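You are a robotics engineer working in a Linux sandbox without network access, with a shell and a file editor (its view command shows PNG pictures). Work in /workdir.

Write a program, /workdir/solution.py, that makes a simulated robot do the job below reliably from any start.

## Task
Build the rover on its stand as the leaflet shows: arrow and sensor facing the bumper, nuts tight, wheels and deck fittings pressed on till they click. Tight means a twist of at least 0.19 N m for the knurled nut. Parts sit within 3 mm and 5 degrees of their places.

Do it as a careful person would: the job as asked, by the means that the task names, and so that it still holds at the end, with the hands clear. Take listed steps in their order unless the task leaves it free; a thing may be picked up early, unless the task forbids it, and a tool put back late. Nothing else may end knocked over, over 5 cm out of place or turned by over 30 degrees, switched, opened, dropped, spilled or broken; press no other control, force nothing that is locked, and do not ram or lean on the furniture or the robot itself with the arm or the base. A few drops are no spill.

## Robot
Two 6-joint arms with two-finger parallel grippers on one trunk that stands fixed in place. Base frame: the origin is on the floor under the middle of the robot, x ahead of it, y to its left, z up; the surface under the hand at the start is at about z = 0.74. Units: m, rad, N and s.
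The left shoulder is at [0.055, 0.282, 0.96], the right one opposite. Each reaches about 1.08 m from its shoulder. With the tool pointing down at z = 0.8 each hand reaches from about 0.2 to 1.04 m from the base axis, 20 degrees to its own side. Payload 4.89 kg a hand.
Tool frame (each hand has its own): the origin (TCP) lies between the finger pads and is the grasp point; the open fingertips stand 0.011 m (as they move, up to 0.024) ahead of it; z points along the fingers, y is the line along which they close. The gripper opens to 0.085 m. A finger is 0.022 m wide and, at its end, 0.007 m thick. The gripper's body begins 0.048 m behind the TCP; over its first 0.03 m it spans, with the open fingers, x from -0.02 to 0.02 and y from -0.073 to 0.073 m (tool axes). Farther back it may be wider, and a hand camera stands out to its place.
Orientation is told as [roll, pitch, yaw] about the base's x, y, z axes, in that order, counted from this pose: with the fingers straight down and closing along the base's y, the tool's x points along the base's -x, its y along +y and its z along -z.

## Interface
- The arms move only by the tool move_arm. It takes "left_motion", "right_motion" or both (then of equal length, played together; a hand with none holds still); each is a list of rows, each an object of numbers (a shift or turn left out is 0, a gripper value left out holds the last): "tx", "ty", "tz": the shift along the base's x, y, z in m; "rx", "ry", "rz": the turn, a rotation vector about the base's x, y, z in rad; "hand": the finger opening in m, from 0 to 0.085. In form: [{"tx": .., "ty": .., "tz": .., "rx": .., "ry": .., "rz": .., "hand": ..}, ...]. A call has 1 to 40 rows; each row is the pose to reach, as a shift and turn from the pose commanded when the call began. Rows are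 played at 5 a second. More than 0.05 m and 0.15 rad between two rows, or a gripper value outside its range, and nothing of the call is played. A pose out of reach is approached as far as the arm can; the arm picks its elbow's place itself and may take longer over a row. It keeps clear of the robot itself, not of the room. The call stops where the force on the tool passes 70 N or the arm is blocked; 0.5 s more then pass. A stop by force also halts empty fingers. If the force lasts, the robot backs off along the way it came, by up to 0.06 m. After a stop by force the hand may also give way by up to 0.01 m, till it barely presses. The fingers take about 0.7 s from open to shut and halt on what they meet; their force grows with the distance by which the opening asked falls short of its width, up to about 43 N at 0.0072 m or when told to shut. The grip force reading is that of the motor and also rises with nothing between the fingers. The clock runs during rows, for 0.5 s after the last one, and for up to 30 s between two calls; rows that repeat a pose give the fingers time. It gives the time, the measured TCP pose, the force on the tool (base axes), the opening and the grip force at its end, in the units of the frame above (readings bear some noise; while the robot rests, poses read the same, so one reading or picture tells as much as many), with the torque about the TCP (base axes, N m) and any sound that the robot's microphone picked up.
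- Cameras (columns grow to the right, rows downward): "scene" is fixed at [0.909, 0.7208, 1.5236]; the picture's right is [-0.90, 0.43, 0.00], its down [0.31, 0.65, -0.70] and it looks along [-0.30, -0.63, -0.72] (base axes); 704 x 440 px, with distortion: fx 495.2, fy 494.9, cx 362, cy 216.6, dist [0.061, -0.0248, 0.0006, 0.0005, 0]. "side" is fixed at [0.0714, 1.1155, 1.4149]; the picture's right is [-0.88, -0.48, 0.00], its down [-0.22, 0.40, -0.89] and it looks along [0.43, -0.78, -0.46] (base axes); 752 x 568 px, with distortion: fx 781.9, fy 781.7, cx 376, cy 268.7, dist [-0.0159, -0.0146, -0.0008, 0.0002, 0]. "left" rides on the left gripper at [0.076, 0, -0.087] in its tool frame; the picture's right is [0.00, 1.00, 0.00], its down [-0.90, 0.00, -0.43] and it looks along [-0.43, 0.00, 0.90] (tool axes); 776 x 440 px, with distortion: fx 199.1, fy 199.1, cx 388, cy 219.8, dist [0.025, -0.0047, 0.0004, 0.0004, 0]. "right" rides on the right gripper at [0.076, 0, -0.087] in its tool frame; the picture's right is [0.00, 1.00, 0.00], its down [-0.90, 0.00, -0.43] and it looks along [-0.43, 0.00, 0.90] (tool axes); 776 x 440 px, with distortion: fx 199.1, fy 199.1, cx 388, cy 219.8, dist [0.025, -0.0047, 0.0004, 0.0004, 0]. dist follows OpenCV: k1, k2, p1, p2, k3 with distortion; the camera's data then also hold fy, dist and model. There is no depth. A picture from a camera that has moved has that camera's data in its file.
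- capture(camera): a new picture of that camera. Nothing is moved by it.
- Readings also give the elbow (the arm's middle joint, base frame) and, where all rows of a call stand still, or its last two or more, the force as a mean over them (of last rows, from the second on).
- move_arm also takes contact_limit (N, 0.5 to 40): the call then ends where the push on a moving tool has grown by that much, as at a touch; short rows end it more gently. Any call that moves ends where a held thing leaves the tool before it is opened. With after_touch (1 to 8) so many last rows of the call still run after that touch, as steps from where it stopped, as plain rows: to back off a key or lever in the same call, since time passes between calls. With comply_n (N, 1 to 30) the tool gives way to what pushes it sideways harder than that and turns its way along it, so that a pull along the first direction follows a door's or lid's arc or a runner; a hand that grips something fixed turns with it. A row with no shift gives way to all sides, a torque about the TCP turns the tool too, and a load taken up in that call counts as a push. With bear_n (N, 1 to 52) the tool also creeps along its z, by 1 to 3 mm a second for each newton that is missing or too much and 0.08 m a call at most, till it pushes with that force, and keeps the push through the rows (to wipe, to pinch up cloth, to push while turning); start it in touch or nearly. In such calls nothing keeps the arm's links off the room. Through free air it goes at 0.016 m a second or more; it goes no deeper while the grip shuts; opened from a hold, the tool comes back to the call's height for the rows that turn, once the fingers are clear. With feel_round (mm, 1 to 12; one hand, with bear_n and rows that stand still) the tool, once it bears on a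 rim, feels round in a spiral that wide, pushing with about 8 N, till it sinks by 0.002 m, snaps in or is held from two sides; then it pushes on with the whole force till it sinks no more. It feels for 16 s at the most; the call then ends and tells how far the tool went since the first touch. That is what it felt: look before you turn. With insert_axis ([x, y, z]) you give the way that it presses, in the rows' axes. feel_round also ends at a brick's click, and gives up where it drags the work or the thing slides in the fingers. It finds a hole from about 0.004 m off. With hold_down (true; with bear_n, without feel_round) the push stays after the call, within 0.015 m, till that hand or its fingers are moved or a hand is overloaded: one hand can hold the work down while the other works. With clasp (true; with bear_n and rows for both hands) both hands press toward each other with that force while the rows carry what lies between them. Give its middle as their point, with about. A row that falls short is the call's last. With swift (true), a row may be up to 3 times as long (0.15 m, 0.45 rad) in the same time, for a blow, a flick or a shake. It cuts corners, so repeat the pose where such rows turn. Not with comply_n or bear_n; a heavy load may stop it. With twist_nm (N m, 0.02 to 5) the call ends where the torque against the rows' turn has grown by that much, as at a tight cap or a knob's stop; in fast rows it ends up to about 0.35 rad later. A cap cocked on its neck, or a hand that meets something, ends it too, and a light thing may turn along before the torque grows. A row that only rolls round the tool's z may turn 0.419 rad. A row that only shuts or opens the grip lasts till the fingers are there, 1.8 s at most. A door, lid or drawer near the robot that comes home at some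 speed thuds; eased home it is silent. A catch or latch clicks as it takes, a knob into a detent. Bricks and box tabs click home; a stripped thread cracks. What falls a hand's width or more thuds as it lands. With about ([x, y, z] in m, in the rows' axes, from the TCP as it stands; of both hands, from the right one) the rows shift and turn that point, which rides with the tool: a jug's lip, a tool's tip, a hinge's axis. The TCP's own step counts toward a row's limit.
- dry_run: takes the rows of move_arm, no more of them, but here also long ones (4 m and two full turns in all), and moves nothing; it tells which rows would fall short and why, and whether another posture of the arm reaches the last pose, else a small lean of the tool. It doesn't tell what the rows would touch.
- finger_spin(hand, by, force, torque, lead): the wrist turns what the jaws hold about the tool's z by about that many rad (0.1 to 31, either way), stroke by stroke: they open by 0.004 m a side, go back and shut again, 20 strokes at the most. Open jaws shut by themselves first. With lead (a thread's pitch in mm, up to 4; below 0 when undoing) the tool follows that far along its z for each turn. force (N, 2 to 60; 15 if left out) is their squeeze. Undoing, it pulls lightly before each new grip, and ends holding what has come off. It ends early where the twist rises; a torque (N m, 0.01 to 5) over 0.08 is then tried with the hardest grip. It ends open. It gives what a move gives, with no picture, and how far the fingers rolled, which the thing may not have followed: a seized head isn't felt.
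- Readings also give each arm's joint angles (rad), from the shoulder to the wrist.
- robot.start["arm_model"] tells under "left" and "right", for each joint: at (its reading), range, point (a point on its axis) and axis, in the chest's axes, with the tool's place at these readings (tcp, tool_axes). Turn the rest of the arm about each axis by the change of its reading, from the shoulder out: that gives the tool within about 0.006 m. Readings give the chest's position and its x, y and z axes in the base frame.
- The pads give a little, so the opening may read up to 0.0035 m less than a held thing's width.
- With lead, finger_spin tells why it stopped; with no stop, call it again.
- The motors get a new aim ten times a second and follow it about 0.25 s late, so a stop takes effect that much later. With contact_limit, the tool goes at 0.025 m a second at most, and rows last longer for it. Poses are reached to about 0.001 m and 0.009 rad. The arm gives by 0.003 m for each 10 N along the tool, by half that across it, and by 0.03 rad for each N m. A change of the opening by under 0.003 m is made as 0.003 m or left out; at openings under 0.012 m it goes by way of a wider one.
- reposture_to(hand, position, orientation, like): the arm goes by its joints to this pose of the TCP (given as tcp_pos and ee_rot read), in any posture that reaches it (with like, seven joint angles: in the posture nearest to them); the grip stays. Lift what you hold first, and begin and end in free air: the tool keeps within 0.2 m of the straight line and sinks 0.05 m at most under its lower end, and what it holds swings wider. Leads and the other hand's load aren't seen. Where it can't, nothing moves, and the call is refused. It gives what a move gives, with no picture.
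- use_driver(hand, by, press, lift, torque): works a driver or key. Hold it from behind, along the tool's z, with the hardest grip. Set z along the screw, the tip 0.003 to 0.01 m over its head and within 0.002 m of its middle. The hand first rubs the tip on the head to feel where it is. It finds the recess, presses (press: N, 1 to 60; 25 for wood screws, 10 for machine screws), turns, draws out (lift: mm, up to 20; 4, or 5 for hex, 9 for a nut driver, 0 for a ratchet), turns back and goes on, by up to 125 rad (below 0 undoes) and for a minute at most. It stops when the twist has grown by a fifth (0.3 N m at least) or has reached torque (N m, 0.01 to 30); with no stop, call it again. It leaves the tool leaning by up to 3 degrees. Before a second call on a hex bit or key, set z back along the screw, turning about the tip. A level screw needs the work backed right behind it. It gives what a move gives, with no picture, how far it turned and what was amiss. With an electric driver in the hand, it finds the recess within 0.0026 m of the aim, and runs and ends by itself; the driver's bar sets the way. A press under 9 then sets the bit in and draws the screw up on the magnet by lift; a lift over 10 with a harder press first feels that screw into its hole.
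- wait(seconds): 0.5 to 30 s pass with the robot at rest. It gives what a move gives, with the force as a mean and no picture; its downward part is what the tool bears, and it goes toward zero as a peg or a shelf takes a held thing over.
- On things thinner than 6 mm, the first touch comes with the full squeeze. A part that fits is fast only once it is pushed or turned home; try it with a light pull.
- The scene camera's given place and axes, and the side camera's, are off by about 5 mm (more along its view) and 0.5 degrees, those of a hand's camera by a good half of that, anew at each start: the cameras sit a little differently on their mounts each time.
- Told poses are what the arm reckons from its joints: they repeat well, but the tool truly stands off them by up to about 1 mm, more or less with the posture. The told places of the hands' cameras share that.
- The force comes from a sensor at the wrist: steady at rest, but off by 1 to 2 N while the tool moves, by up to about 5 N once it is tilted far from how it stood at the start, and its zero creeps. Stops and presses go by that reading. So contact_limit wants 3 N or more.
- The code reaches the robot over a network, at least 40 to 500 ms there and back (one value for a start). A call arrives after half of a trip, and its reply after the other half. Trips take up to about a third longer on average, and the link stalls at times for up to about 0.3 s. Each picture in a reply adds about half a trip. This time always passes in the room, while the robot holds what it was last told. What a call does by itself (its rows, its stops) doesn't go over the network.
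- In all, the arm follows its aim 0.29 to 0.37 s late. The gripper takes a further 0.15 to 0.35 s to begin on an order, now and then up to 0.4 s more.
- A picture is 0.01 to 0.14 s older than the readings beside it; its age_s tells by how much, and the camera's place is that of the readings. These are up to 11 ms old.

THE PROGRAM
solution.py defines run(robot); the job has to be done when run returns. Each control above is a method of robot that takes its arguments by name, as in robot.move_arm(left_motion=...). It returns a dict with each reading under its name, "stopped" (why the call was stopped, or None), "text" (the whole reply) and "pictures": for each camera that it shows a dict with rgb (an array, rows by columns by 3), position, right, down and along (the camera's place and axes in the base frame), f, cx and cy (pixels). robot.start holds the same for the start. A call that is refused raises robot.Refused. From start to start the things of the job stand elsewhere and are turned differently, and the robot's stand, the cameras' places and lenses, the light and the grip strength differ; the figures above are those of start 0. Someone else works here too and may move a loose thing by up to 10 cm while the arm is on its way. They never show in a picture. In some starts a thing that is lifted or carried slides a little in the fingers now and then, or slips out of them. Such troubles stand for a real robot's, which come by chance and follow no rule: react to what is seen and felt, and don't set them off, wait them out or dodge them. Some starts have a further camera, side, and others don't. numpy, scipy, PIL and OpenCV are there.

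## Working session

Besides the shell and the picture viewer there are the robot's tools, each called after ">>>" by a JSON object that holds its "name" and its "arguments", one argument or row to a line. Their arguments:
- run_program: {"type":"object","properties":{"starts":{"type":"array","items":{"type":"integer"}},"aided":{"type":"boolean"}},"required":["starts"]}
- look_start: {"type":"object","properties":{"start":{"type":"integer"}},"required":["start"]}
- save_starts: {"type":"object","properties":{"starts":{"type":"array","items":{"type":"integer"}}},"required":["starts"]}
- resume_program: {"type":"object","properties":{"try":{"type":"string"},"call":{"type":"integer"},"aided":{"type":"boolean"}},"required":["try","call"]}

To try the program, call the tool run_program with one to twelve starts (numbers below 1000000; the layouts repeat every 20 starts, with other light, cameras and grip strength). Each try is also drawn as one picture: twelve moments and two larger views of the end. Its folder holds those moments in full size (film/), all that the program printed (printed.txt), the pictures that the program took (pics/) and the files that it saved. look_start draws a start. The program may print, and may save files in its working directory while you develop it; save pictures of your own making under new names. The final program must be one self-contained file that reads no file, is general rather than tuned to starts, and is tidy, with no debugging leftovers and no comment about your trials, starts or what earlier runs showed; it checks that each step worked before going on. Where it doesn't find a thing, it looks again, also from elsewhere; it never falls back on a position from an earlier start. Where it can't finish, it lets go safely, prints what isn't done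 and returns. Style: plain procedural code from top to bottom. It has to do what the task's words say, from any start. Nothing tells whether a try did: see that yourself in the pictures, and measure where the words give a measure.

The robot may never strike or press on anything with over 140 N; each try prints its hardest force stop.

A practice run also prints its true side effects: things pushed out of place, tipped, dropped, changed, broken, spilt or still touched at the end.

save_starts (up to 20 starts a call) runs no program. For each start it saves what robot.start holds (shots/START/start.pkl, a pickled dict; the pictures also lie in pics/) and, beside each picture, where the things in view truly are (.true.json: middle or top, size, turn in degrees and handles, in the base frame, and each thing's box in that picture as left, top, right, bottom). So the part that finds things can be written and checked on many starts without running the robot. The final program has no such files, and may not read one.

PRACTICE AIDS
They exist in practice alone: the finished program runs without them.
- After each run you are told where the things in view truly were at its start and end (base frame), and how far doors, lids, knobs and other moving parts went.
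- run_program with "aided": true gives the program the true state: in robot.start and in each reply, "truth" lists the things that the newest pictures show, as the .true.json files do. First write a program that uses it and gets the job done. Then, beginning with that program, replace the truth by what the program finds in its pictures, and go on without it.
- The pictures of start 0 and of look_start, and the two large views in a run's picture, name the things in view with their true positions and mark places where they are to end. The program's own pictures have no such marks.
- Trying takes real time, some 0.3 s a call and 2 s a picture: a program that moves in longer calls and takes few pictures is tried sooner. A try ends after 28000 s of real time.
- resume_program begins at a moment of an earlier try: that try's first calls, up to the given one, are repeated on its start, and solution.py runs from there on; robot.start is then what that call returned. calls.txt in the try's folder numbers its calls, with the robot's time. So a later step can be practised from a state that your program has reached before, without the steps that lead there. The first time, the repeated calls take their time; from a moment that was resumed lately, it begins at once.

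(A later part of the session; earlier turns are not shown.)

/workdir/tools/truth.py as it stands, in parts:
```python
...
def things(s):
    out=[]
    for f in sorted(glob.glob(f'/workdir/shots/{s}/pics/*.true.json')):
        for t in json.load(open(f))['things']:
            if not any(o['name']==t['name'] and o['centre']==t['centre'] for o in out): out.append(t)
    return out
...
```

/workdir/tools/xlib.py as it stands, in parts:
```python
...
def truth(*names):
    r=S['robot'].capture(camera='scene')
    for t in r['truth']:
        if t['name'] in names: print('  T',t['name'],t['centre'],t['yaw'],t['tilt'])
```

```bash
cd /workdir; cat src/f_find.py src/g_room.py; cat tools/lib.py tools/build.sh tmp/survey.py tmp/find1.py
```

```text
# ---------------------------------------------------------------- finding things

# What to look for: the telling colour, the width of its patch, the sides that may be up, the least match that counts.
ANY_SIDE = [Z, -Z, X, -X, Y, -Y]
LOOKS = {
    "chassis": ("red", 0.1, [Z], 0.65),
    "leaflet": ("white", 0.15, [Z], 0.4),
    "bin": ("blue", 0.15, [Z], 0.4),
    "deck": ("white", 0.05, [Z], 0.8),
    "motor": ("yellow", 0.02, [Z, Y], 0.6),
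    "wheel": ("black", 0.03, [Z, Y, -Y], 0.6),
    "battery": ("blue", 0.03, [Z, X, Y], 0.7),
    "sensor": ("teal", 0.02, ANY_SIDE, 0.65),
    "board": ("green", 0.03, ANY_SIDE, 0.55),
    "beacon": ("orange", 0.016, [Z, X, X + Z], 0.6),
    "nut": ("brass", 0.02, [Z, -Z, X, X + Z], 0.6),
    "antenna": ("black", 0.008, [Z, X], 0.45),
}
STANDING = ("chassis", "leaflet", "bin")


def make_thing(kind, at):
    return {"kind": kind, "shape": SHAPES[kind], "pose": at}


def centre_of(thing):
    return apply(thing["pose"], thing["shape"]["centre"])


def without(things, *left_out):
    return [thing for thing in things if not any(thing is other for other in left_out)]


def views_of(job, views, thing, count):
    """The views that show a thing best: near ones with much of it in sight, from differing directions."""
    skin, options = thing["shape"]["skin"], []
    points = apply(thing["pose"], skin[::len(skin) // 30 + 1])
    for view in views:
        camera = camera_pose(job, view)
        rays = points - camera[:3, 3]
        shown = in_picture(view, rays @ camera[:3, :3]) & (nearest_hit([own_gripper(job, view)], camera[:3, 3], rays)[0] > 1)
        if shown.mean() > 0.3:
            options.append((view, rays.mean(0), shown.mean() ** 3))
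    chosen = []
    while options and len(chosen) < count:
        merits = [min([angle(ray, other[1]) + 0.1 for other in chosen] + [0.6]) * share / (ray @ ray)
                  for _, ray, share in options]
        chosen.append(options.pop(int(np.argmax(merits))))
    return [view for view, _, _ in chosen]


def make_patch(job, view, centre, radius, others):
    """A small picture round a point: what each material gains there over what is known to lie behind."""
    camera = camera_pose(job, view)
    out = centre - camera[:3, 3]
    right = unit(np.cross(camera[:3, 1], out))
    frame = pose(camera[:3, 3], np.c_[right, np.cross(unit(out), right), unit(out)])
    half = min(radius / length(out), 1.2)
    size = int(np.clip(2.4 * half * view["lens"]["f"], 24, 96))
    steps = ((np.arange(size) + 0.5) / size * 2 - 1) * half
    rays = np.stack([*np.meshgrid(steps, steps), np.ones((size, size))], -1) @ frame[:3, :3].T
    likeness = colour_likeness(colours_at(view, project(view, rays @ camera[:3, :3]))).reshape(size * size, -1)
    depth, known = nearest_hit(others + [own_gripper(job, view)], camera[:3, 3], rays.reshape(-1, 3))
    expected = np.maximum(likeness[np.arange(len(known)), known], likeness[:, FLOOR])
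    depth[~in_picture(view, rays.reshape(-1, 3) @ camera[:3, :3])] = 0
    return {"from base": inverse(frame), "scale": size / half / 2, "size": size, "depth": depth,
            "gain": np.clip(likeness - np.maximum(expected, -4)[:, None], -3, 3) / 3}


def colour_match(shape, poses, patches):
    """For each pose, how well the colours in the patches bear it out: 1 at the best, below 0 for not at all."""
    stride = len(shape["skin"]) // 400 + 1
    skin, normals, colours = (shape[key][::stride] for key in ("skin", "skin normals", "skin colours"))
    total = np.zeros(len(poses))
    for patch in patches:
        seen = np.float32(patch["from base"] @ poses)
        points = seen[:, :3, :3] @ np.float32(skin.T) + seen[:, :3, 3:]
        facing = np.float32(unit(-np.einsum("nij,ni->nj", seen[:, :3, :3], seen[:, :3, 3]))) @ np.float32(normals.T)
        cell = points[:, :2] * (patch["scale"] / points[:, 2:]) + patch["size"] / 2
        cell = np.clip(cell, 0, patch["size"] - 1).astype(np.int32)
        cell = cell[:, 1] * patch["size"] + cell[:, 0]
        shown = (facing > 0) & (points[:, 2] < patch["depth"][cell] + 4 * MM)
        total += (patch["gain"][cell, colours] * facing * shown).sum(1)
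    sunk = np.maximum(TABLE - 3 * MM - (poses[:, 2, :3] @ skin.T).min(1) - poses[:, 2, 3], 0)
    return total * 4 / len(skin) / max(len(patches), 1) - sunk / 0.03


def resting(kind, centre, up, yaw):
    """The pose of a thing with its middle at a point and one of its own directions pointing up."""
    level = Rotation.from_rotvec(unit(np.cross(up, Z) + 1e-9 * X) * angle(up, Z))
    turn = (Rotation.from_rotvec(Z * yaw) * level).as_matrix()
    return pose(centre - turn @ SHAPES[kind]["centre"], turn)


def set_on_table(kind, at):
    return shifted(at, Z * (TABLE - apply(at, SHAPES[kind]["corners"])[:, 2].min()))


def climb(job, shape, poses, patches, spread, rounds, axes=np.eye(3)):
    """Improve poses by random trials that spread along and about the axes; each round keeps so many of them."""
    scores = colour_match(shape, poses, patches)
    for number, count in enumerate(rounds):
        poses, tries = poses[np.argsort(-scores)[:count]], min(400 // count, 50)
        trials = np.repeat(poses, tries, 0)
        steps = job["random"].normal(size=(len(trials), 6)) * spread * 0.12 ** (number / (len(rounds) - 1))
        steps[::tries] = 0
        centres = trials[:, :3, :3] @ shape["centre"] + trials[:, :3, 3] + steps[:, :3] @ axes.T
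        trials[:, :3, :3] = Rotation.from_rotvec(steps[:, 3:] @ axes.T).as_matrix() @ trials[:, :3, :3]
        trials[:, :3, 3] = centres - trials[:, :3, :3] @ shape["centre"]
        scores = colour_match(shape, trials, patches).reshape(-1, tries)
        poses, scores = trials[np.arange(len(poses)) * tries + scores.argmax(1)], scores.max(1)
    return poses[np.argsort(-scores)]


def refined(job, thing, views, others, patches, leeway, axes=np.eye(3)):
    """A thing fitted to its edges, with its "match" to the views: about 1 for a good one."""
    at, outline = fit_edges(job, thing, views, others, leeway, axes)
    return dict(thing, pose=at, match=outline + colour_match(thing["shape"], at[None], patches)[0] / 2)


def patches_round(job, thing, views, others):
    return [make_patch(job, view, centre_of(thing), 1.3 * thing["shape"]["radius"] + 0.015, others) for view in views]


def best_fit(job, guess, views, others):
    """The best fit of a thing near a guessed pose, whichever way it lies."""
    kind, shape, centre = guess["kind"], guess["shape"], centre_of(guess)
    views = views_of(job, views, guess, 5)
    patches = patches_round(job, guess, views, others)
    stride, tip = 2.5 * MM + 0.08 * shape["radius"], 0.05 if kind == "deck" else 0.25
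    spread, leeway = np.array([stride, stride, stride, tip, tip, 0.2]), [0.005] * 3 + [0.3] * 3
    if kind in STANDING:
        spread[2:5], leeway = 0, [0.01, 0.01, 0.001, 0.002, 0.002, 0.2]
    yaws = np.linspace(-0.4, 0.4, 9) if kind == "leaflet" else np.arange(24) * np.pi / 12
    poses = [resting(kind, centre + job["random"].normal(size=3) * spread[:3] / 2, up, yaw)
             for up in LOOKS[kind][2] for yaw in yaws]
    poses = climb(job, shape, np.array(poses), patches, spread, (40, 24, 14, 9, 6, 4, 3, 3, 2))
    starts = [guess["pose"]] if "match" in guess else []
    least = max(0.12, 0.6 * colour_match(shape, poses, patches)[0])
    if least > 0.12:
        half_turns = [turn_about(shape["centre"], axis * np.pi) for axis in (X, Y, Z)]
        twins = [at for at in poses[0] @ half_turns if kind != "leaflet" and (at[2, 2] > 0 or tip > 0.1 and spread[2])]
        twins = [climb(job, shape, at[None], patches, spread / 2, (1,) * 6)[0] for at in twins]
        starts += [at for at in [*poses, *twins] if colour_match(shape, at[None], patches)[0] > least]
    fits = [refined(job, dict(guess, pose=at), views, others, patches, leeway) for at in starts]
    return max(fits, key=lambda fit: fit["match"] - 0.08 * (kind == "nut" and fit["pose"][2, 2] < -0.5),
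               default=dict(guess, match=0))


def is_found(fit):
    return fit["match"] > LOOKS[fit["kind"]][3]


def colour_map(job, views, colour, grid):
    """For each point of a grid, the share of the views that show this colour there."""
    total, count = np.zeros(grid.shape[:2]), np.full(grid.shape[:2], 1.0)
    for view in views:
        points = apply(inverse(camera_pose(job, view)), grid)
        weight = (in_picture(view, points) & (points[..., 1] < 0.07 * points[..., 2])) / (points ** 2).sum(-1)
        likeness = colour_likeness(colours_at(view, project(view, points)))
        own = likeness[..., list(COLOURS).index(colour)]
        total += weight * np.clip((own - likeness[..., FLOOR]) / 3, 0, 1) * np.exp(own / 2)
        count += weight
    return total / count


def level_grid(middle, half, height, pitch):
    x, y = np.meshgrid(np.arange(-half[0], half[0], pitch), np.arange(-half[1], half[1], pitch), indexing="ij")
    return np.stack([middle[0] + x, middle[1] + y, np.full(x.shape, TABLE + height)], -1)


def likely_spots(job, kind, views, others, middle, half):
    """Points in an area where a patch of the kind's colour and size lies, the likeliest first."""
    colour, width = LOOKS[kind][:2]
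    pitch, spots = max(3 * MM, width / 10), []
    standing_height = centre_of(make_thing(kind, set_on_table(kind, np.eye(4))))[2] - TABLE
    for height in (standing_height,) if kind in STANDING else (0.018, 0.042, 0.068):
        grid = level_grid(middle, half, height, pitch)
        share = colour_map(job, views, colour, grid)
        merit = gaussian_filter(share, 0.3 * width / pitch) - gaussian_filter(share, width / pitch)
        peaks = (merit == maximum_filter(merit, int(1.5 * width / pitch))) & (merit > 0.03)
        peaks[peaks] = gaps(others, grid[peaks]) > 2 * MM
        spots += zip(merit[peaks], grid[peaks])
    chosen = []
    for _, point in sorted(spots, key=lambda spot: -spot[0]):
        if all(length(point - other) > 0.03 for other in chosen):
            chosen.append(point)
    return chosen


def find(job, kind, views, others, middle, half, count=1):
    """Up to count things of a kind in an area, besides the others that are known."""
    fits = [best_fit(job, make_thing(kind, resting(kind, spot, Z, 0)), views, others)
            for spot in likely_spots(job, kind, views, others, middle, half)[:count + 3]]
    job.setdefault("trace", []).append((kind, [(f["match"], 0, centre_of(f)) for f in fits]))  # DBG
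    found = []
    for fit in sorted(fits, key=lambda fit: -fit["match"]):
        if is_found(fit) and all(length(centre_of(fit) - centre_of(other)) > 0.018 for other in found):
            found.append(fit)
    return found[:count]


# ---------------------------------------------------------------- keeping clear

def gaps(things, points, reach=0.03):
    """How far each point is from the table and from those things that are within reach of it."""
    gap = points[:, 2] - TABLE
    low, high = points.min(0, initial=9) - reach, points.max(0, initial=-9) + reach
    for thing in things:
        corners = thing["shape"]["corners"]
        placed = apply(thing["pose"], corners)
        if (placed.max(0) > low).all() and (placed.min(0) < high).all():
            local = apply(inverse(thing["pose"]), points)
            near = np.flatnonzero(((local > corners.min(0) - reach) & (local < corners.max(0) + reach)).all(1))
            gap[near] = np.minimum(gap[near], depths(thing["shape"], local[near]).min(1))
    return gap


def thinned(points, spacing):
    return points[np.unique(np.floor(points / spacing), axis=0, return_index=True)[1]]


def gripper_points(opening):
    """Points on the gripper, close together on the fingers, and the room that each of them asks for."""
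    shape = gripper_shape(opening)
    if "probes" not in shape:
        points = np.vstack([shape["corners"], shape["edge points"], shape["skin"]])
        points = points[depths(shape, points).min(1) > -0.5 * MM]
        points = np.vstack([thinned(points[points[:, 2] > -0.02], 3.5 * MM), thinned(points[points[:, 2] <= -0.02], 0.01)])
        shape["probes"] = points, np.clip(0.15 * (-0.01 - points[:, 2]), 0, 6 * MM)
    return shape["probes"]


def clearance(things, tools, opening, load=np.zeros((0, 3)), reach=0.012):
    """The room left round the gripper and the points of its load, for each of the tool's poses."""
    points, margins = gripper_points(opening)
    points, margins = np.vstack([points, load]), np.r_[margins, np.zeros(len(load))]
    return np.array([min((gaps(things, apply(tool, points), reach) - margins).min(), reach) for tool in tools])


def surroundings(job, hand):
    """All that a hand can meet or see: the things at rest, the other gripper and what that one holds."""
    things = list(job["things"])
    for other in set(HANDS) - {hand}:
        arm = job[other]
        things.append({"kind": "gripper", "shape": gripper_shape(read_opening(job, other)), "pose": arm["aim"]})
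        things += [dict(arm["held"], pose=arm["aim"] @ arm["grip"])] if arm["held"] else []
    return things


def can_reach(job, hand, tool):
    """Whether the arm reaches a pose with its forearm and wrist clear of the things."""
    joints = joints_at(job, hand, tool)
    if joints is None:
        return False
    corners = arm_frames(job[hand]["model"], joints)[0][3:]
    links = np.vstack([np.linspace(start, end, 8) for start, end in zip(corners, corners[1:])])
    return gaps(job["things"], links, 0.08).min() > 0.07


def raised(job, hand, tool, height):
    """A pose lifted to a height at least, and drawn toward the shoulder if it is out of reach there."""
    if tool[2, 3] >= height:
        return tool
    lifted = shifted(tool, Z * (height - tool[2, 3]))
    inward = unit((job[hand]["model"]["point"][0] - tool[:3, 3]) * (1, 1, 0))
    options = (shifted(lifted, inward * back) for back in np.arange(0, 0.12, 0.015))
    return next((option for option in options if joints_at(job, hand, option) is not None), lifted)


def travel(job, hand, goal, opening=None):
    """Go to a pose over the things: up, across and down. Returns whether the tool got there."""
    arm, things = job[hand], surroundings(job, hand)
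    load = apply(arm["grip"], thinned(arm["held"]["shape"]["skin"], 5 * MM)) if arm["held"] else np.zeros((0, 3))
    width, routes = max(opening or 0, read_opening(job, hand)), []
    for height in min(arm["aim"][2, 3], goal[2, 3]) + np.arange(0, 0.2, 0.02):
        stops = [raised(job, hand, tool, height) for tool in (arm["aim"], goal)]
        crossing = [stops[0]] + way_between(arm["model"], *stops, 0.02)
        routes.append((clearance(things, crossing, width, load, 0.03).min(), stops))
        if routes[-1][0] > 0.018:
            break
    up, across = max(routes, key=lambda route: route[0])[1]
    if up is not arm["aim"] and not move(job, hand, up):
        return False
    return move(job, hand, across, opening) and (across is goal or move(job, hand, goal, stride=0.03))


def park(job, hand):
    """Take a hand out of the other one's way."""
    middle = centre_of(job["chassis"])[1] if "chassis" in job else 0
    goal = upright((0.42, middle + HANDS[hand] * 0.4, 1.0))
    return length(step_between(job[hand]["aim"], goal)) < 0.02 or travel(job, hand, goal)


# ---------------------------------------------------------------- looking

def take_view(job, hand):
    picture = call(job, "capture", camera=hand)["pictures"][hand]
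    view, arm = make_view(job, hand, picture), job[hand]
    arm["offsets"].append(read_tool(job, hand)[:3, 3] - (view["told"] @ inverse(CAMERA_MOUNT))[:3, 3])
    arm["shift"] = np.median(arm["offsets"][:15], axis=0)
    log_view(job, hand, picture)  # DBG
    return view


def viewpoint(job, hand, point, spin, lean, aside, height):
    """A clear tool pose whose camera sees a point from a height or a little more, or None.

    lean tips the fingers away from the camera; aside puts the point that far to the side of the picture.
    """
    tool = upright((0, 0, 0), spin, lean * np.array([np.sin(spin), -np.cos(spin), 0]))
    ray = tool[:3, :3] @ (-0.12, aside, 1)
    for rise in (0, 0.025, 0.05):
        goal = shifted(tool, point + ray * (height + rise) / ray[2] - apply(tool, CAMERA_MOUNT[:3, 3]))
        if clearance(surroundings(job, hand), [goal], OPEN, reach=0.03)[0] > 0.019:
            return goal if can_reach(job, hand, goal) else None
    return None


def views_from(job, hand, goals):
    return [take_view(job, hand) for goal in goals if goal is not None and travel(job, hand, goal, OPEN)]


def look_round(job, hand, thing, count):
    """Take close views of a thing from well-spread directions."""
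    others, centre, options, rays, views = without(surroundings(job, hand), thing), centre_of(thing), [], [], []
    skin = apply(thing["pose"], thinned(thing["shape"]["skin"], 0.3 * thing["shape"]["radius"]))
    for spin, lean, aside in product((-0.7, 0, 0.7), (0, 0.5), (-0.75, 0, 0.75)):
        goal = viewpoint(job, hand, centre, spin, lean, aside, 0.18)
        if goal is not None:
            eye = apply(goal, CAMERA_MOUNT[:3, 3])
            options.append((goal, centre - eye, (nearest_hit(others, eye, skin - eye)[0] < 0.97).mean()))
    while options and len(views) < count:
        merits = [min([angle(ray, other) for other in rays] + [1.1]) + min(angle(ray, -Z), 0.6) / 2 - 1.5 * hidden
                  - 2 * length(ray) - 0.15 * length(step_between(job[hand]["aim"], goal)) for goal, ray, hidden in options]
        goal, ray, _ = options.pop(int(np.argmax(merits)))
        rays.append(ray)
        views += views_from(job, hand, [goal])
    return views


def look_over(job, hand, middle, height=0.26):
    """Take views that cover about 0.4 m by 0.5 m of the bench round a point."""
    spots = [(-0.08, -0.1, 0), (0.08, -0.1, 0.3), (0.08, 0.1, 0.3), (-0.08, 0.1, 0)]
    return views_from(job, hand, [viewpoint(job, hand, np.array([middle[0] + ahead, middle[1] + HANDS[hand] * out, TABLE]),
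                                            0, lean, 0, height) for ahead, out, lean in spots])


"""offline: load the program's sources and logs"""
import sys,pickle,glob,time; sys.path.insert(0,'/workdir/tools')
for _f in sorted(glob.glob('/workdir/src/[a-z]_*.py')): exec(compile(open(_f).read(),_f,'exec'))
import truth
np.set_printoptions(suppress=True,linewidth=200,precision=2)
NAMES={'battery pack':'battery','controller board':'board','gear motor':'motor','knurled nut':'nut','range sensor':'sensor','rover wheel':'wheel','signal beacon':'beacon','stub antenna':'antenna','top deck':'deck'}
def blank_job():
    job={'random':np.random.default_rng(0),'clicks':0}
    for h in HANDS: job[h]={'mount':np.eye(4),'shift':np.zeros(3),'balance':np.ones(3,np.float32),'offset':np.zeros(3)}
    return job
def load(f):
    job=blank_job(); V=[]
    for tag,h,r,p in pickle.load(open(f,'rb')):
        job['reply']=r; v=make_view(job,h,p); v['tag']=tag; V.append(v)
    for h in HANDS: balance_colours(job,h,[v for v in V if v['hand']==h][:5])
    return job,V
def overlay(job,thing,v,others=(),size=300,dots=True):
    C=camera_pose(job,v); sh=thing['shape']; U=project(v,apply(inverse(C)@thing['pose'],sh['corners']))
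    c=(U.min(0)+U.max(0))/2; s=size/(np.ptp(U,axis=0).max()+16)
    M=np.array([[s,0,size/2-s*c[0]],[0,s,size/2-s*c[1]]]); im=cv2.warpAffine(v['lens']['rgb'],M,(size,size),flags=cv2.INTER_CUBIC)
    im=(255*(im/255.)**0.8).astype(np.uint8)
    e=visible_edges(job,thing,v,list(others))
    if len(e['chosen']) and dots:
        t=edge_errors(job,thing,v,e,1.5); u=project(v,apply(inverse(C),t['points']))
        for p,f,x in zip((u-c)*s+size/2,t['found'],t['expected']): cv2.circle(im,(int(p[0]*8),int(p[1]*8)),9,(0,255,0) if f>0.4 else (255,0,255) if x>0 else (0,200,255),-1,cv2.LINE_AA,3)
    return np.ascontiguousarray(im[::-1,::-1])
def sheet(ims,n,f='/workdir/tmp/a.png'):
    ims=list(ims); ims+=[np.zeros_like(ims[0])]*(-len(ims)%n)
    cv2.imwrite(f,np.vstack([np.hstack(ims[i:i+n]) for i in range(0,len(ims),n)])[:,:,::-1])
def label(im,t): cv2.putText(im,t,(3,13),0,0.45,(255,255,0),1,cv2.LINE_AA); return im
def show(T): return f"{T[:3,3]*1000} {Rotation.from_matrix(T[:3,:3]).as_euler('xyz',degrees=True)}"
#!/bin/bash
# build.sh: development build; build.sh final: strips the "# DBG" lines; build.sh FILE: FILE replaces the z_ part
cd /workdir
if [ "$1" = final ]; then cat src/[a-x]_*.py src/z_*.py | grep -v '# DBG$' > solution.py
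else cat src/[a-y]_*.py ${1:-src/z_run.py} > solution.py; fi
python3 -m py_compile solution.py; wc -l solution.py
import pickle
def run(robot):
    job={'robot':robot,'reply':robot.start,'clicks':0}; LOG=[]
    for h in HANDS:
        m={k:np.array(v,float) for k,v in robot.start['arm_model'][h].items()}; m['chest']=np.array(robot.start['chest position'])
        job[h]={'model':m,'offset':np.zeros(3)}; job[h]['aim']=read_tool(job,h)
    TR=[]
    def cap(h,tag):
        r=robot.capture(camera=h); LOG.append((tag,h,{k:v for k,v in job['reply'].items() if k not in('pictures','truth','arm_model')},r['pictures'][h])); TR[:]=[t for t in TR if not any(t['name']==u['name'] and t['centre']==u['centre'] for u in r['truth'])]+r['truth']
    def go(h,T):
        if joints_at(job,h,T) is None: print('no ik',h,T[:3,3]); return False
        if not move(job,h,T): print('short',h,T[:3,3],job['reply']['stopped'],read_tool(job,h)[:3,3]); return False
        return True
    def aim(h,t,d,tilt,spin,tag):
        T=upright((0,0,0),spin,-tilt*np.array([-np.sin(spin),np.cos(spin),0]))
        if go(h,shifted(T,t-T[:3,:3]@(np.array([-0.15,0,1])*d+CAMERA_MOUNT[:3,3]))): cap(h,tag)
    T={}
    for t in robot.start['truth']: T.setdefault(t['name'],[]).append(np.array(t['centre']))
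    A=T['stub antenna'][0]; C=np.array([A[0]-0.138,A[1]+0.33,0.775])
    for h in HANDS: cap(h,'start')
    for h,s in (('right',-1),('left',1)):
        go(h,upright((job[h]['aim'][0,3],job[h]['aim'][1,3],1.07)))
        for dx,dy in ((0,0.2),(0.2,0.2),(0.17,0.47),(-0.02,0.47)):
            if go(h,upright((C[0]+dx,C[1]+s*dy,1.07))): cap(h,'high')
        go(h,upright((0.45,C[1]+s*0.5,1.07)))
    for h,s in (('right',-1),('left',1)):
        for tilt,spin in ((0,-1.5),(0.6,-1.0),(0,0),(0.6,0),(0.6,1.0),(0,1.5)): aim(h,C,0.2,tilt,spin*s,'chassis')
        go(h,shifted(job[h]['aim'],Z*0.08))
        for dx,dy in ((0.0,0.22),(0.13,0.22),(0.13,0.42),(0,0.42)): aim(h,C+[dx,s*dy,-0.02],0.27,0,0,'mid')
        for n in (('knurled nut','controller board','range sensor','signal beacon','stub antenna') if s<0 else ('battery pack',)):
            for P in T[n]:
                P=np.r_[P[:2],0.76]
                for tilt,spin in ((0.45,-0.9),(0,0),(0.45,0.9)): aim(h,P,0.215,tilt,spin,n)
        go(h,upright((0.45,C[1]+s*0.5,1.07)))
    pickle.dump(LOG,open('log.pkl','wb')); pickle.dump((TR,robot.start['arm_model']),open('truth.pkl','wb'))
exec(open('/workdir/tools/lib.py').read())
COUNT={'motor':4,'wheel':4,'nut':2}
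for s in map(int,sys.argv[1:]):
    arms,th,f=pickle.load(open(f'tmp/boot{s}.pkl','rb')); job,V=load(f); t0=time.time()
    TR=[(NAMES[t['name']],np.array(t['centre']),t) for t in truth.things(s)]
    H=[v for v in V if v['tag'] in('start','high')]; things=[]
    things+=find(job,'chassis',H,things,(0.7,0),(0.35,0.5)); C=things[0]['pose'][:3,3]; things+=find(job,'leaflet',H,things,C+(0.3,0,0),(0.15,0.25)); things+=find(job,'bin',H,things,C+(0.2,-0.55,0),(0.25,0.25))
    for h in HANDS: job[h].update(mount=arms[h]['mount'],shift=arms[h]['shift'])
    W=[v for v in V if v['tag'] in('start','high','chassis','mid')]; things[0]['pose']=th[0][1]; C=things[0]['pose'][:3,3]
    print('==',s,'|'.join(show(t['pose']) for t in things),f'{time.time()-t0:.0f}s')
    for k in list(LOOKS)[3:]: things+=find(job,k,W,things,C,(0.32,0.58),COUNT.get(k,1))
    o=''
    for k,fits in job['trace']:
        good=[f for f in fits if any(k==kk and length(c-f[2])<0.008 for kk,c,_ in TR) or (k in STANDING and f[0]==max(g[0] for g in fits))]; bad=[f for f in fits if not any(f is g for g in good)]
        o+=f" {k}:{min([f[0] for f in good]+[9]):.2f}/{max([f[0] for f in bad]+[0]):.2f}"
    print(o,f'{time.time()-t0:.0f}s')
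    for x in things[3:]:
        if x['kind'] in('nut','beacon','sensor','board','antenna','deck'): x.update(best_fit(job,x,V,without(things,x))); print(f"{x['kind']} {x['match']:.2f}",end=' ')
    print()
    for k,c,t in TR:
        m=min([x for x in things if x['kind']==k],key=lambda x:length(centre_of(x)-c),default=None)
        tilt=m and np.degrees(angle(m['pose'][:3,2] if k not in('motor','wheel') else m['pose'][:3,1],Z))
        if m is None or length(centre_of(m)-c)>0.004 or abs(tilt-t['tilt'])>5: print('  BAD',k,c,t['tilt'],m and ((centre_of(m)-c)*1000,round(tilt),m['match']))
```

```bash
cd /workdir; cat tmp/boot.py; cat tools/truth.py; python3 -c "
import sys; sys.path.insert(0,'tools'); import truth
for t in truth.things(6): print(t)
"; cat tmp/x6.py | head -80
```

```text
exec(open('/workdir/tools/lib.py').read())
ALL=[X,-X,Y,-Y,Z,-Z]
KINDS={'chassis':{'ups':[Z]},'deck':{'ups':[Z]},'motor':{'ups':[Z]},'wheel':{'ups':[Z]},'battery':{'ups':[Z]},'sensor':{'ups':ALL},'board':{'ups':[Z]},'beacon':{'ups':[X]},'antenna':{'ups':[Z]},'nut':{'ups':[Z,X,X+Z]}}
for s in map(int,sys.argv[1:]):
    f=sorted(glob.glob(f'runs/01[12]_start{s}/log.pkl'))[-1]; job,V=load(f)
    TR=[(NAMES[t['name']],np.array(t['centre']),t) for t in truth.things(s)]
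    A=[c for k,c,t in TR if k=='antenna'][0]; TR.append(('chassis',np.array([A[0]-0.143,A[1]+0.33,0.775]),{}))
    TR.sort(key=lambda a:list(KINDS).index(a[0])); things=[]
    def locate(k,c,t,others):
        h='left' if c[1]>A[1]+0.4 else 'right'
        W=views_of(job,[v for v in V if v['hand']==h],c,5); sh=SHAPES[k]; P=[make_patch(job,v,c,sh['radius']+0.02,others) for v in W]
        ts=0.25 if k not in('chassis','deck') else 0.03
        if k=='nut':
            KINDS[k]['ups']=[np.array([np.sin(np.radians(t['tilt'])),0,np.cos(np.radians(t['tilt']))])]
            cand=rest_poses(k,c); R=[fit_edges(job,make_thing(k,p),W,others,[0.0005]*3+[0.03]*3,reaches=(2,)) for p in cand[::1 if t['tilt']>3 else 24]]
            T,sup=max(R,key=lambda r:r[1]); return make_thing(k,T),sup
        ps=climb(job,sh,rest_poses(k,c),P,[0.004]*3,[ts,ts,max(ts,0.1)]); R=[]
        for p in ps[:2]:
            T,sup=fit_edges(job,make_thing(k,p),W,others,[0.005]*3+[0.3]*3); R.append((sup+colour_match(sh,T[None],P)[0],sup,T))
        sc,sup,T=max(R,key=lambda r:r[0]); return make_thing(k,T),sup
    th,_=locate(*TR[0],[]); poses={}
    for h in HANDS: fit_camera(job,h,[th],views_of(job,[u for u in V if u['hand']==h],TR[0][1],7)); poses[h]=th['pose']
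    m0={h:step_between(np.eye(4),job[h]['mount'])*1000 for h in HANDS}
    things=[th]
    for k,c,t in TR[1:]:
        if k!='nut': things.append(locate(k,c,t,things)[0])
    t0=time.time()
    for h in HANDS:
        mine=[t for t in things if t is th or (t['pose'][1,3]>th['pose'][1,3])==(h=='left')]
        fit_camera(job,h,mine,[v for v in V if v['hand']==h and v['tag'] in('chassis','mid')]); poses[h]=th['pose']
        E=np.array([centre_of(t)-c for t,(k,c,_) in zip(things,TR) if any(t is m for m in mine[1:])])*1000
        print(s,h,m0[h],step_between(np.eye(4),job[h]['mount'])*1000,show(th['pose']),'err',E.mean(0),E.std(0))
    job['left']['shift']=poses['right'][:3,3]-poses['left'][:3,3]
    for t in things[1:]:
        if t['pose'][1,3]>th['pose'][1,3]: t['pose']=shifted(t['pose'],job['left']['shift'])
    for k,c,t in TR:
        if k=='nut': n,sup=locate(k,c+E.mean(0)*MM,t,things); things.append(n)
    pickle.dump(({h:job[h] for h in HANDS},[(t['kind'],t['pose']) for t in things],f),open(f'tmp/boot{s}.pkl','wb'))
import json,glob,sys
def things(s):
    out=[]
    for f in sorted(glob.glob(f'/workdir/shots/{s}/pics/*.true.json')):
        for t in json.load(open(f))['things']:
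            if not any(o['name']==t['name'] and o['centre']==t['centre'] for o in out): out.append(t)
    return out
if __name__=='__main__':
    for s in sys.argv[1:]:
        print('==',s)
        for t in sorted(things(s),key=lambda t:t['name']):
            print(t['name'],t['centre'],t['yaw'],t['tilt'],{k:v for k,v in t.items() if k not in('name','centre','yaw','tilt','box','size','foot_top_z')} or '')
{'name': 'gear motor', 'centre': [0.6, 0.29, 0.762], 'size': [0.026, 0.026, 0.068], 'yaw': -85.0, 'tilt': 90, 'foot_top_z': [0.749, 0.775], 'box': [344, 123, 382, 141]}
{'name': 'gear motor', 'centre': [0.685, 0.299, 0.762], 'size': [0.026, 0.026, 0.068], 'yaw': -85.0, 'tilt': 90, 'foot_top_z': [0.749, 0.775], 'box': [353, 168, 386, 184]}
{'name': 'gear motor', 'centre': [0.62, -0.041, 0.762], 'size': [0.026, 0.026, 0.068], 'yaw': -90.0, 'tilt': 90, 'foot_top_z': [0.749, 0.775], 'box': [169, 134, 213, 150]}
{'name': 'gear motor', 'centre': [0.705, -0.041, 0.762], 'size': [0.026, 0.026, 0.068], 'yaw': -90.0, 'tilt': 90, 'foot_top_z': [0.749, 0.775], 'box': [190, 178, 229, 194]}
{'name': 'battery pack', 'centre': [0.572, 0.49, 0.761], 'size': [0.07, 0.032, 0.025], 'yaw': 117.0, 'tilt': 0, 'foot_top_z': [0.749, 0.774], 'box': [450, 94, 497, 132]}
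{'name': 'top deck', 'centre': [0.754, 0.355, 0.762], 'size': [0.056, 0.176, 0.008], 'yaw': 6.0, 'tilt': 0, 'foot_top_z': [0.758, 0.766], 'box': [355, 191, 437, 223]}
{'name': 'rover wheel', 'centre': [0.589, 0.388, 0.777], 'size': [0.056, 0.056, 0.02], 'yaw': -174.0, 'tilt': 90, 'foot_top_z': [0.748, 0.806], 'box': [410, 106, 425, 142]}
{'name': 'rover wheel', 'centre': [0.674, 0.397, 0.777], 'size': [0.056, 0.056, 0.02], 'yaw': -174.0, 'tilt': 90, 'foot_top_z': [0.748, 0.806], 'box': [412, 157, 426, 187]}
{'name': 'rover wheel', 'centre': [0.619, -0.14, 0.777], 'size': [0.056, 0.056, 0.02], 'yaw': 0.0, 'tilt': 90, 'foot_top_z': [0.748, 0.806], 'box': [99, 125, 149, 158]}
{'name': 'rover wheel', 'centre': [0.706, -0.14, 0.777], 'size': [0.056, 0.056, 0.02], 'yaw': 180.0, 'tilt': 90, 'foot_top_z': [0.748, 0.806], 'box': [129, 174, 171, 202]}
{'name': 'knurled nut', 'centre': [0.698, -0.193, 0.756], 'size': [0.025, 0.025, 0.015], 'yaw': 118.0, 'tilt': 0, 'foot_top_z': [0.749, 0.764], 'box': [122, 175, 134, 187]}
{'name': 'knurled nut', 'centre': [0.621, -0.294, 0.751], 'size': [0.025, 0.025, 0.015], 'yaw': 48.0, 'tilt': 54, 'foot_top_z': [0.733, 0.768], 'box': [50, 134, 70, 149]}
{'name': 'controller board', 'centre': [0.756, 0.001, 0.763], 'size': [0.05, 0.038, 0.026], 'yaw': 175.0, 'tilt': 5, 'foot_top_z': [0.748, 0.779], 'box': [223, 196, 249, 221]}
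{'name': 'range sensor', 'centre': [0.786, -0.123, 0.787], 'size': [0.046, 0.023, 0.073], 'yaw': -90.0, 'tilt': 0, 'foot_top_z': [0.751, 0.824], 'box': [144, 217, 192, 239]}
{'name': 'stub antenna', 'centre': [0.788, -0.19, 0.794], 'size': [0.013, 0.013, 0.087], 'yaw': -90.0, 'tilt': 0, 'foot_top_z': [0.751, 0.838], 'box': [112, 218, 160, 240]}
{'name': 'signal beacon', 'centre': [0.861, -0.286, 0.749], 'size': [0.019, 0.019, 0.035], 'yaw': -17.0, 'tilt': 92, 'foot_top_z': [0.735, 0.763], 'box': [125, 241, 145, 250]}
def press(h,P,tag,lo=12,mx=36):
    for d in range(lo,-14,-1):
        go(h,up(P,d)) ; r=S['r']; z=(read(h)[2,3]+S['b'+h][2]-P[2,3])*1000
        snd=[l for l in r['text'].split('\n') if l.startswith('heard')]
        OUT.append(f"{d}:{z:.1f}/{r[h+'_force'][2]}{snd or ''}")
        if r[h+'_force'][2]>mx or snd: break
    print(tag,' '.join(OUT),r[h+'_force'],r[h+'_wrist_torque'],[k for k in r if not k.startswith(('left','right'))]); OUT.clear()
    go(h,up(P,0.5))
OUT=[]
def run(robot):
    global say
    say0=say; say=lambda h,tag,T=None: None if tag=='{}' else say0(h,tag,T)
    init(robot); h='right'; D=np.array([650.3,137.5,800])+[0.8,-0.7,-1.2]
    go('left',pose((0.66,0.30,0.93),rz(-90)@ry(-70)@DOWN)); cap('left')
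    def do(part,grasp,seat,w0,tag):
        G=part@grasp; go(h,up(G,130),w0); go(h,up(G,25)); cap(h); go(h,G); grip(h,0,tag); go(h,up(G,20),row=0.005); say(h,'lifted'); go(h,up(G,150)); cap(h,tag)
        P=seat@grasp; go(h,up(P,70)); cap(h,tag); cap('left',tag); go(h,up(P,14)); cap(h,tag); cap('left',tag)
        press(h,P,tag); cap(h,tag); grip(h,w0); go(h,P@pose((0,0,-0.03))); go(h,up(S[h],90))
    TB,TE=pickle.load(open('/workdir/tmp/c6.pkl','rb'))
    do(TB,top((0,0,1.5+tip(48))),pose((D+[2,0,0])*MM),0.062,'board')
    do(pose((.7882,-.1237,.7572)),top((0,0,41+tip(45))),pose((D+[-40,0,0])*MM),0.062,'sensor')
    do(pose((.7882,-.1907,.7576)),top((0,0,50+24),0),pose((D+[44,17,0])*MM),0.025,'antenna')
    truth('controller board','range sensor','stub antenna','top deck')
    save()
```

View /workdir/start0/pics/000_scene.png

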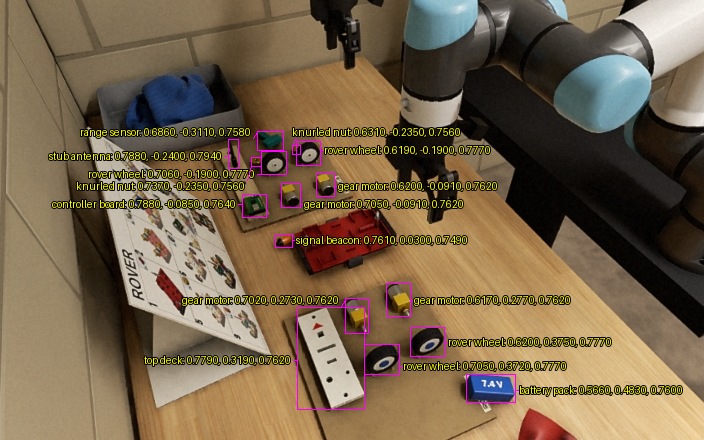

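```bash
cd /workdir; cat runs/010_start6/printed.txt | head -40; ls runs/010_start6; cat tools/xlib.py; cat tools/x.sh; python3 -c "
import sys; sys.path.insert(0,'tools'); import truth
for s in range(20):
  T=truth.things(s); A=[t for t in T if t['name']=='stub antenna'][0]['centre']
  print(s,'A',A[:2],' | '.join(f\"{t['name'].split()[-1]} {1000*(t['centre'][0]-A[0]):.0f},{1000*(t['centre'][1]-A[1]):.0f},{1000*t['centre'][2]-740:.0f} t{t['tilt']}\" for t in T if t['name'] in('knurled nut','controller board','range sensor','signal beacon','battery pack')))
"
```

```text
board t 648.9 at [734.09  -9.3  804.77]  F [0.2, -0.3, -0.7] M [0.06, 0.04, 0.01] w 0.0 27.6 | 
lifted t 650.6 at [733.89  -9.5  824.27]  F [0.3, -0.6, -0.9] M [0.08, 0.04, 0.01] w 0.0 27.4 | 
board 12:132.1/-0.7 11:130.8/-0.6 10:129.9/-0.7 9:128.9/-0.7 8:127.8/-0.7 7:126.7/-0.6 6:125.9/-0.6 5:124.9/-0.7 4:123.9/-0.8 3:122.7/-0.7 2:121.9/-0.7 1:120.7/-0.5 0:119.7/-0.1 -1:118.7/-0.5 -2:117.8/-0.8 -3:116.6/-0.8 -4:115.6/-0.7 -5:114.7/-0.7 -6:113.6/-0.5 -7:112.7/-0.7 -8:111.6/-1.0 -9:110.5/-0.9 -10:109.7/-0.7 -11:108.6/-0.7 -12:107.5/-0.7 -13:107.5/-0.6 [0.3, -0.7, -0.6] [0.1, 0.04, 0.02] ['stopped', 'text', 't', 'chest position', 'chest axes', 'truth', 'pictures']
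sensor t 685.3 at [741.11 -21.26 926.34]  F [0.6, 0.4, -0.8] M [-0.06, 0.09, 0.01] w 0.0 27.8 | 
lifted t 686.9 at [740.91 -21.06 946.84]  F [0.4, -0.3, -1.6] M [0.03, 0.05, -0.02] w 0.0 27.4 | 
sensor 12:213.2/-1.1 11:212.1/-1.0 10:211.2/-1.0 9:210.1/-0.8 8:209.3/-0.8 7:208.4/-0.4 6:207.3/-0.5 5:206.3/-0.6 4:205.4/-0.8 3:204.5/-0.7 2:203.5/-0.7 1:202.4/-0.8 0:201.4/-0.7 -1:200.5/-0.6 -2:199.7/-0.7 -3:198.6/-0.5 -4:197.7/-0.7 -5:196.7/-0.7 -6:195.7/-0.7 -7:194.6/-0.7 -8:193.5/-0.7 -9:192.5/-0.7 -10:191.4/-0.8 -11:190.8/-0.8 -12:189.7/-1.0 -13:188.4/-0.9 [0.6, -0.7, -0.9] [0.1, 0.07, 0.01] ['stopped', 'text', 't', 'chest position', 'chest axes', 'truth', 'pictures']
antenna t 721.7 at [ 747.7   -31.94 1046.39]  F [0.3, -0.1, -0.6] M [-0.01, 0.04, 0.0] w 0.0 25.4 | 
lifted t 723.4 at [ 747.7   -31.74 1066.19]  F [0.7, -0.3, -1.7] M [0.02, 0.09, 0.0] w 0.0 24.9 | 
antenna 12:300.2/-1.4 11:299.3/-0.9 10:298.3/-1.2 9:297.4/-0.9 8:296.5/-1.0 7:295.6/-1.3 6:294.1/-1.1 5:293.3/-0.7 4:292.5/-0.7 3:291.5/-0.7 2:290.6/-1.1 1:289.7/-1.0 0:288.5/-0.7 -1:287.8/-0.9 -2:286.6/-1.1 -3:285.3/-0.8 -4:284.8/-1.0 -5:283.5/-0.8 -6:282.5/-0.6 -7:281.6/-0.9 -8:280.6/-1.1 -9:279.8/-1.0 -10:278.7/-1.0 -11:277.7/-0.9 -12:276.8/-1.2 -13:275.8/-1.0 [0.6, -0.3, -1.0] [0.03, 0.07, 0.01] ['stopped', 'text', 't', 'chest position', 'chest axes', 'truth', 'pictures']
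  T top deck [0.651, 0.137, 0.796] -90.0 0
  T controller board [0.756, 0.001, 0.763] 175.0 5
  T range sensor [0.785, -0.123, 0.787] -90.0 0
  T stub antenna [0.788, -0.19, 0.794] -90.0 0
calls.txt
film
film.png
log.pkl
pics
printed.txt
solution.py
import pickle,time
np.set_printoptions(suppress=True,linewidth=200,precision=2)
DOWN=np.diag([-1.,1,-1]); MOUNT=pose((0.0763,0,-0.0868),np.array([[0,1,0],[-0.9028,0,-0.4301],[-0.4301,0,0.9028]]).T)
S={}; LOG=[]
def rz(d): return Rotation.from_euler('z',d,degrees=True).as_matrix()
def rx(d): return Rotation.from_euler('x',d,degrees=True).as_matrix()
def ry(d): return Rotation.from_euler('y',d,degrees=True).as_matrix()
def read(h): return pose(S['r'][h+'_tcp_pos'],Rotation.from_euler('xyz',S['r'][h+'_ee_rot']).as_matrix()@DOWN)
def cap(h,tag=''):
    p=S['robot'].capture(camera=h)['pictures'][h]; LOG.append((tag,h,{k:v for k,v in S['r'].items() if k not in('pictures','truth')},p))
    S[h]=pose(p['position'],Rotation.from_matrix(np.array([p['right'],p['down'],p['along']]).T).as_matrix())@inverse(MOUNT)
    S['b'+h]=S[h][:3,3]-read(h)[:3,3]; return S[h]
def init(robot):
    S['robot']=robot; S['r']=robot.wait(seconds=0.5)
    for h in('left','right'): cap(h)
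def go(h,T,w=None,row=0.045,hold=0,**kw):
    d=step_between(S[h],T); n=min(40-hold,int(max(length(d[:3])/row,length(d[3:])/0.14))+1)
    rows=[dict(zip(['tx','ty','tz','rx','ry','rz'],map(float,d*min(i+1,n)/n))) for i in range(n+hold)]
    if w is not None: rows[0]['hand']=w
    S['r']=S['robot'].move_arm(**{h+'_motion':rows},**kw)
    act=shifted(read(h),S['b'+h]); S[h]=act if kw or S['r']['stopped'] else T
    if kw or S['r']['stopped'] or length(act[:3,3]-T[:3,3])>0.002: say(h,str(kw),T)
def say(h,tag,T=None):
    r=S['r']; act=shifted(read(h),S['b'+h])
    std=('t:','left_','right_','chest','left joints','right joints')
    print(tag,'t',r['t'],'at',act[:3,3]*1000,'' if T is None else step_between(T,act)*1000,'F',r[h+'_force'],'M',r[h+'_wrist_torque'],'w',r[h+'_opening'],r[h+'_grip_force'],'|',' '.join(l for l in r['text'].split('\n') if not l.startswith(std)))
def grip(h,w,tag=''):
    S['r']=S['robot'].move_arm(**{h+'_motion':[{'hand':w}]})
    if tag: say(h,tag)
def up(T,d): return shifted(T,(0,0,d*MM))
def top(at,yaw=0): return pose(np.array(at)*MM,rz(yaw)@DOWN)
def aim(h,t,d,tilt,yaw,tag=''):
    R=rz(yaw)@ry(-tilt)@DOWN; go(h,pose(np.array(t)*MM-R@[-0.1,0,1]*d*MM-R@MOUNT[:3,3],R)); cap(h,tag)
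def tip(w): return 11+np.sqrt(57.5**2-(w/2-5.5)**2)-44
def save(): pickle.dump(LOG,open('log.pkl','wb'))
def truth(*names):
    r=S['robot'].capture(camera='scene')
    for t in r['truth']:
        if t['name'] in names: print('  T',t['name'],t['centre'],t['yaw'],t['tilt'])
cat /workdir/src/a_head.py /workdir/tools/xlib.py $1 > /workdir/solution.py
0 A [0.788, -0.24] pack -222,723,20 t11 | nut -51,5,16 t0 | nut -157,5,16 t0 | board 0,155,24 t0 | sensor -102,-71,18 t83 | beacon -27,270,9 t92
1 A [0.738, -0.34] pack -39,687,21 t0 | nut -214,-40,16 t0 | nut -220,214,9 t15 | board 0,155,24 t0 | sensor -88,1,18 t83 | beacon -230,-109,9 t92
2 A [0.838, -0.19] pack -196,672,21 t0 | nut -215,-10,16 t0 | nut -185,-82,16 t0 | board 13,216,17 t22 | sensor 63,72,13 t80 | beacon -45,-31,18 t92
3 A [0.838, -0.29] pack -182,718,21 t0 | nut -136,-86,16 t0 | nut -66,-10,16 t0 | board 0,155,24 t0 | sensor -124,-10,18 t83 | beacon -207,-63,18 t92
4 A [0.789, -0.331] pack -197,667,21 t0 | nut -212,-4,16 t0 | nut -105,-93,16 t0 | board -105,-21,22 t0 | sensor 38,-23,20 t107 | beacon 56,-74,13 t64
5 A [0.838, -0.29] pack -113,688,21 t0 | nut -198,-39,16 t0 | nut 50,-92,11 t50 | board -93,-77,22 t0 | sensor 63,7,12 t80 | beacon -243,39,9 t92
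6 A [0.788, -0.19] pack -216,680,21 t0 | nut -90,-3,16 t0 | nut -167,-104,11 t54 | board -32,191,23 t5 | sensor -2,67,47 t0 | beacon 73,-96,9 t92
7 A [0.788, -0.29] pack -178,651,21 t0 | nut -188,-104,9 t15 | nut -66,-3,16 t0 | board 0,155,24 t0 | sensor -236,89,13 t79 | beacon -175,9,18 t92
8 A [0.738, -0.24] pack -214,719,21 t0 | nut 50,-85,11 t52 | nut -40,-104,11 t53 | board -24,193,24 t7 | sensor 36,32,21 t108 | beacon -98,12,18 t92
9 A [0.888, -0.39] pack -32,679,21 t0 | nut -219,-104,9 t16 | nut -14,-92,16 t0 | board -16,215,18 t18 | sensor -2,67,47 t0 | beacon -41,-18,18 t92
10 A [0.74, -0.277] pack -151,661,21 t0 | nut 49,97,9 t14 | nut -39,-80,16 t0 | board -6,155,24 t0 | sensor -5,67,47 t0 | beacon -105,4,18 t92
11 A [0.838, -0.29] pack -109,702,21 t0 | nut -157,-15,16 t0 | nut -52,-72,16 t0 | board 0,155,24 t0 | sensor -232,-84,10 t82 | beacon 75,32,9 t92
12 A [0.788, -0.29] pack -143,662,21 t0 | nut 57,-78,12 t90 | nut -111,-21,16 t0 | board 0,155,24 t0 | sensor 33,6,22 t103 | beacon -134,-88,18 t92
13 A [0.888, -0.24] pack -187,676,21 t0 | nut -175,-82,16 t0 | nut -104,0,16 t0 | board 58,-15,17 t21 | sensor -217,-13,18 t89 | beacon 23,-111,9 t92
14 A [0.788, -0.19] pack -221,636,21 t0 | nut -209,-104,10 t50 | nut -131,-107,12 t90 | board 0,155,24 t0 | sensor -84,-90,15 t95 | beacon -145,2,18 t92
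15 A [0.838, -0.24] pack -173,704,21 t0 | nut -138,-15,16 t0 | nut -215,-27,16 t0 | board 23,221,16 t20 | sensor -236,173,15 t72 | beacon 85,-11,9 t92
16 A [0.838, -0.29] pack -45,675,21 t0 | nut -125,-17,16 t0 | nut -47,-4,16 t0 | board 0,155,24 t0 | sensor -231,181,15 t72 | beacon -46,149,18 t92
17 A [0.738, -0.34] pack -117,644,21 t0 | nut -217,-4,16 t0 | nut -116,-54,16 t0 | board -4,219,18 t29 | sensor 35,-80,18 t86 | beacon 34,98,18 t92
18 A [0.888, -0.34] pack -104,664,21 t0 | nut -197,-6,16 t0 | nut -99,-3,16 t0 | board 0,155,24 t0 | sensor -35,-15,23 t94 | beacon -217,-82,18 t90
19 A [0.838, -0.34] pack -107,693,21 t0 | nut -226,180,9 t16 | nut -214,-73,16 t0 | board 17,213,17 t21 | sensor -2,67,47 t0 | beacon -65,10,18 t92
```

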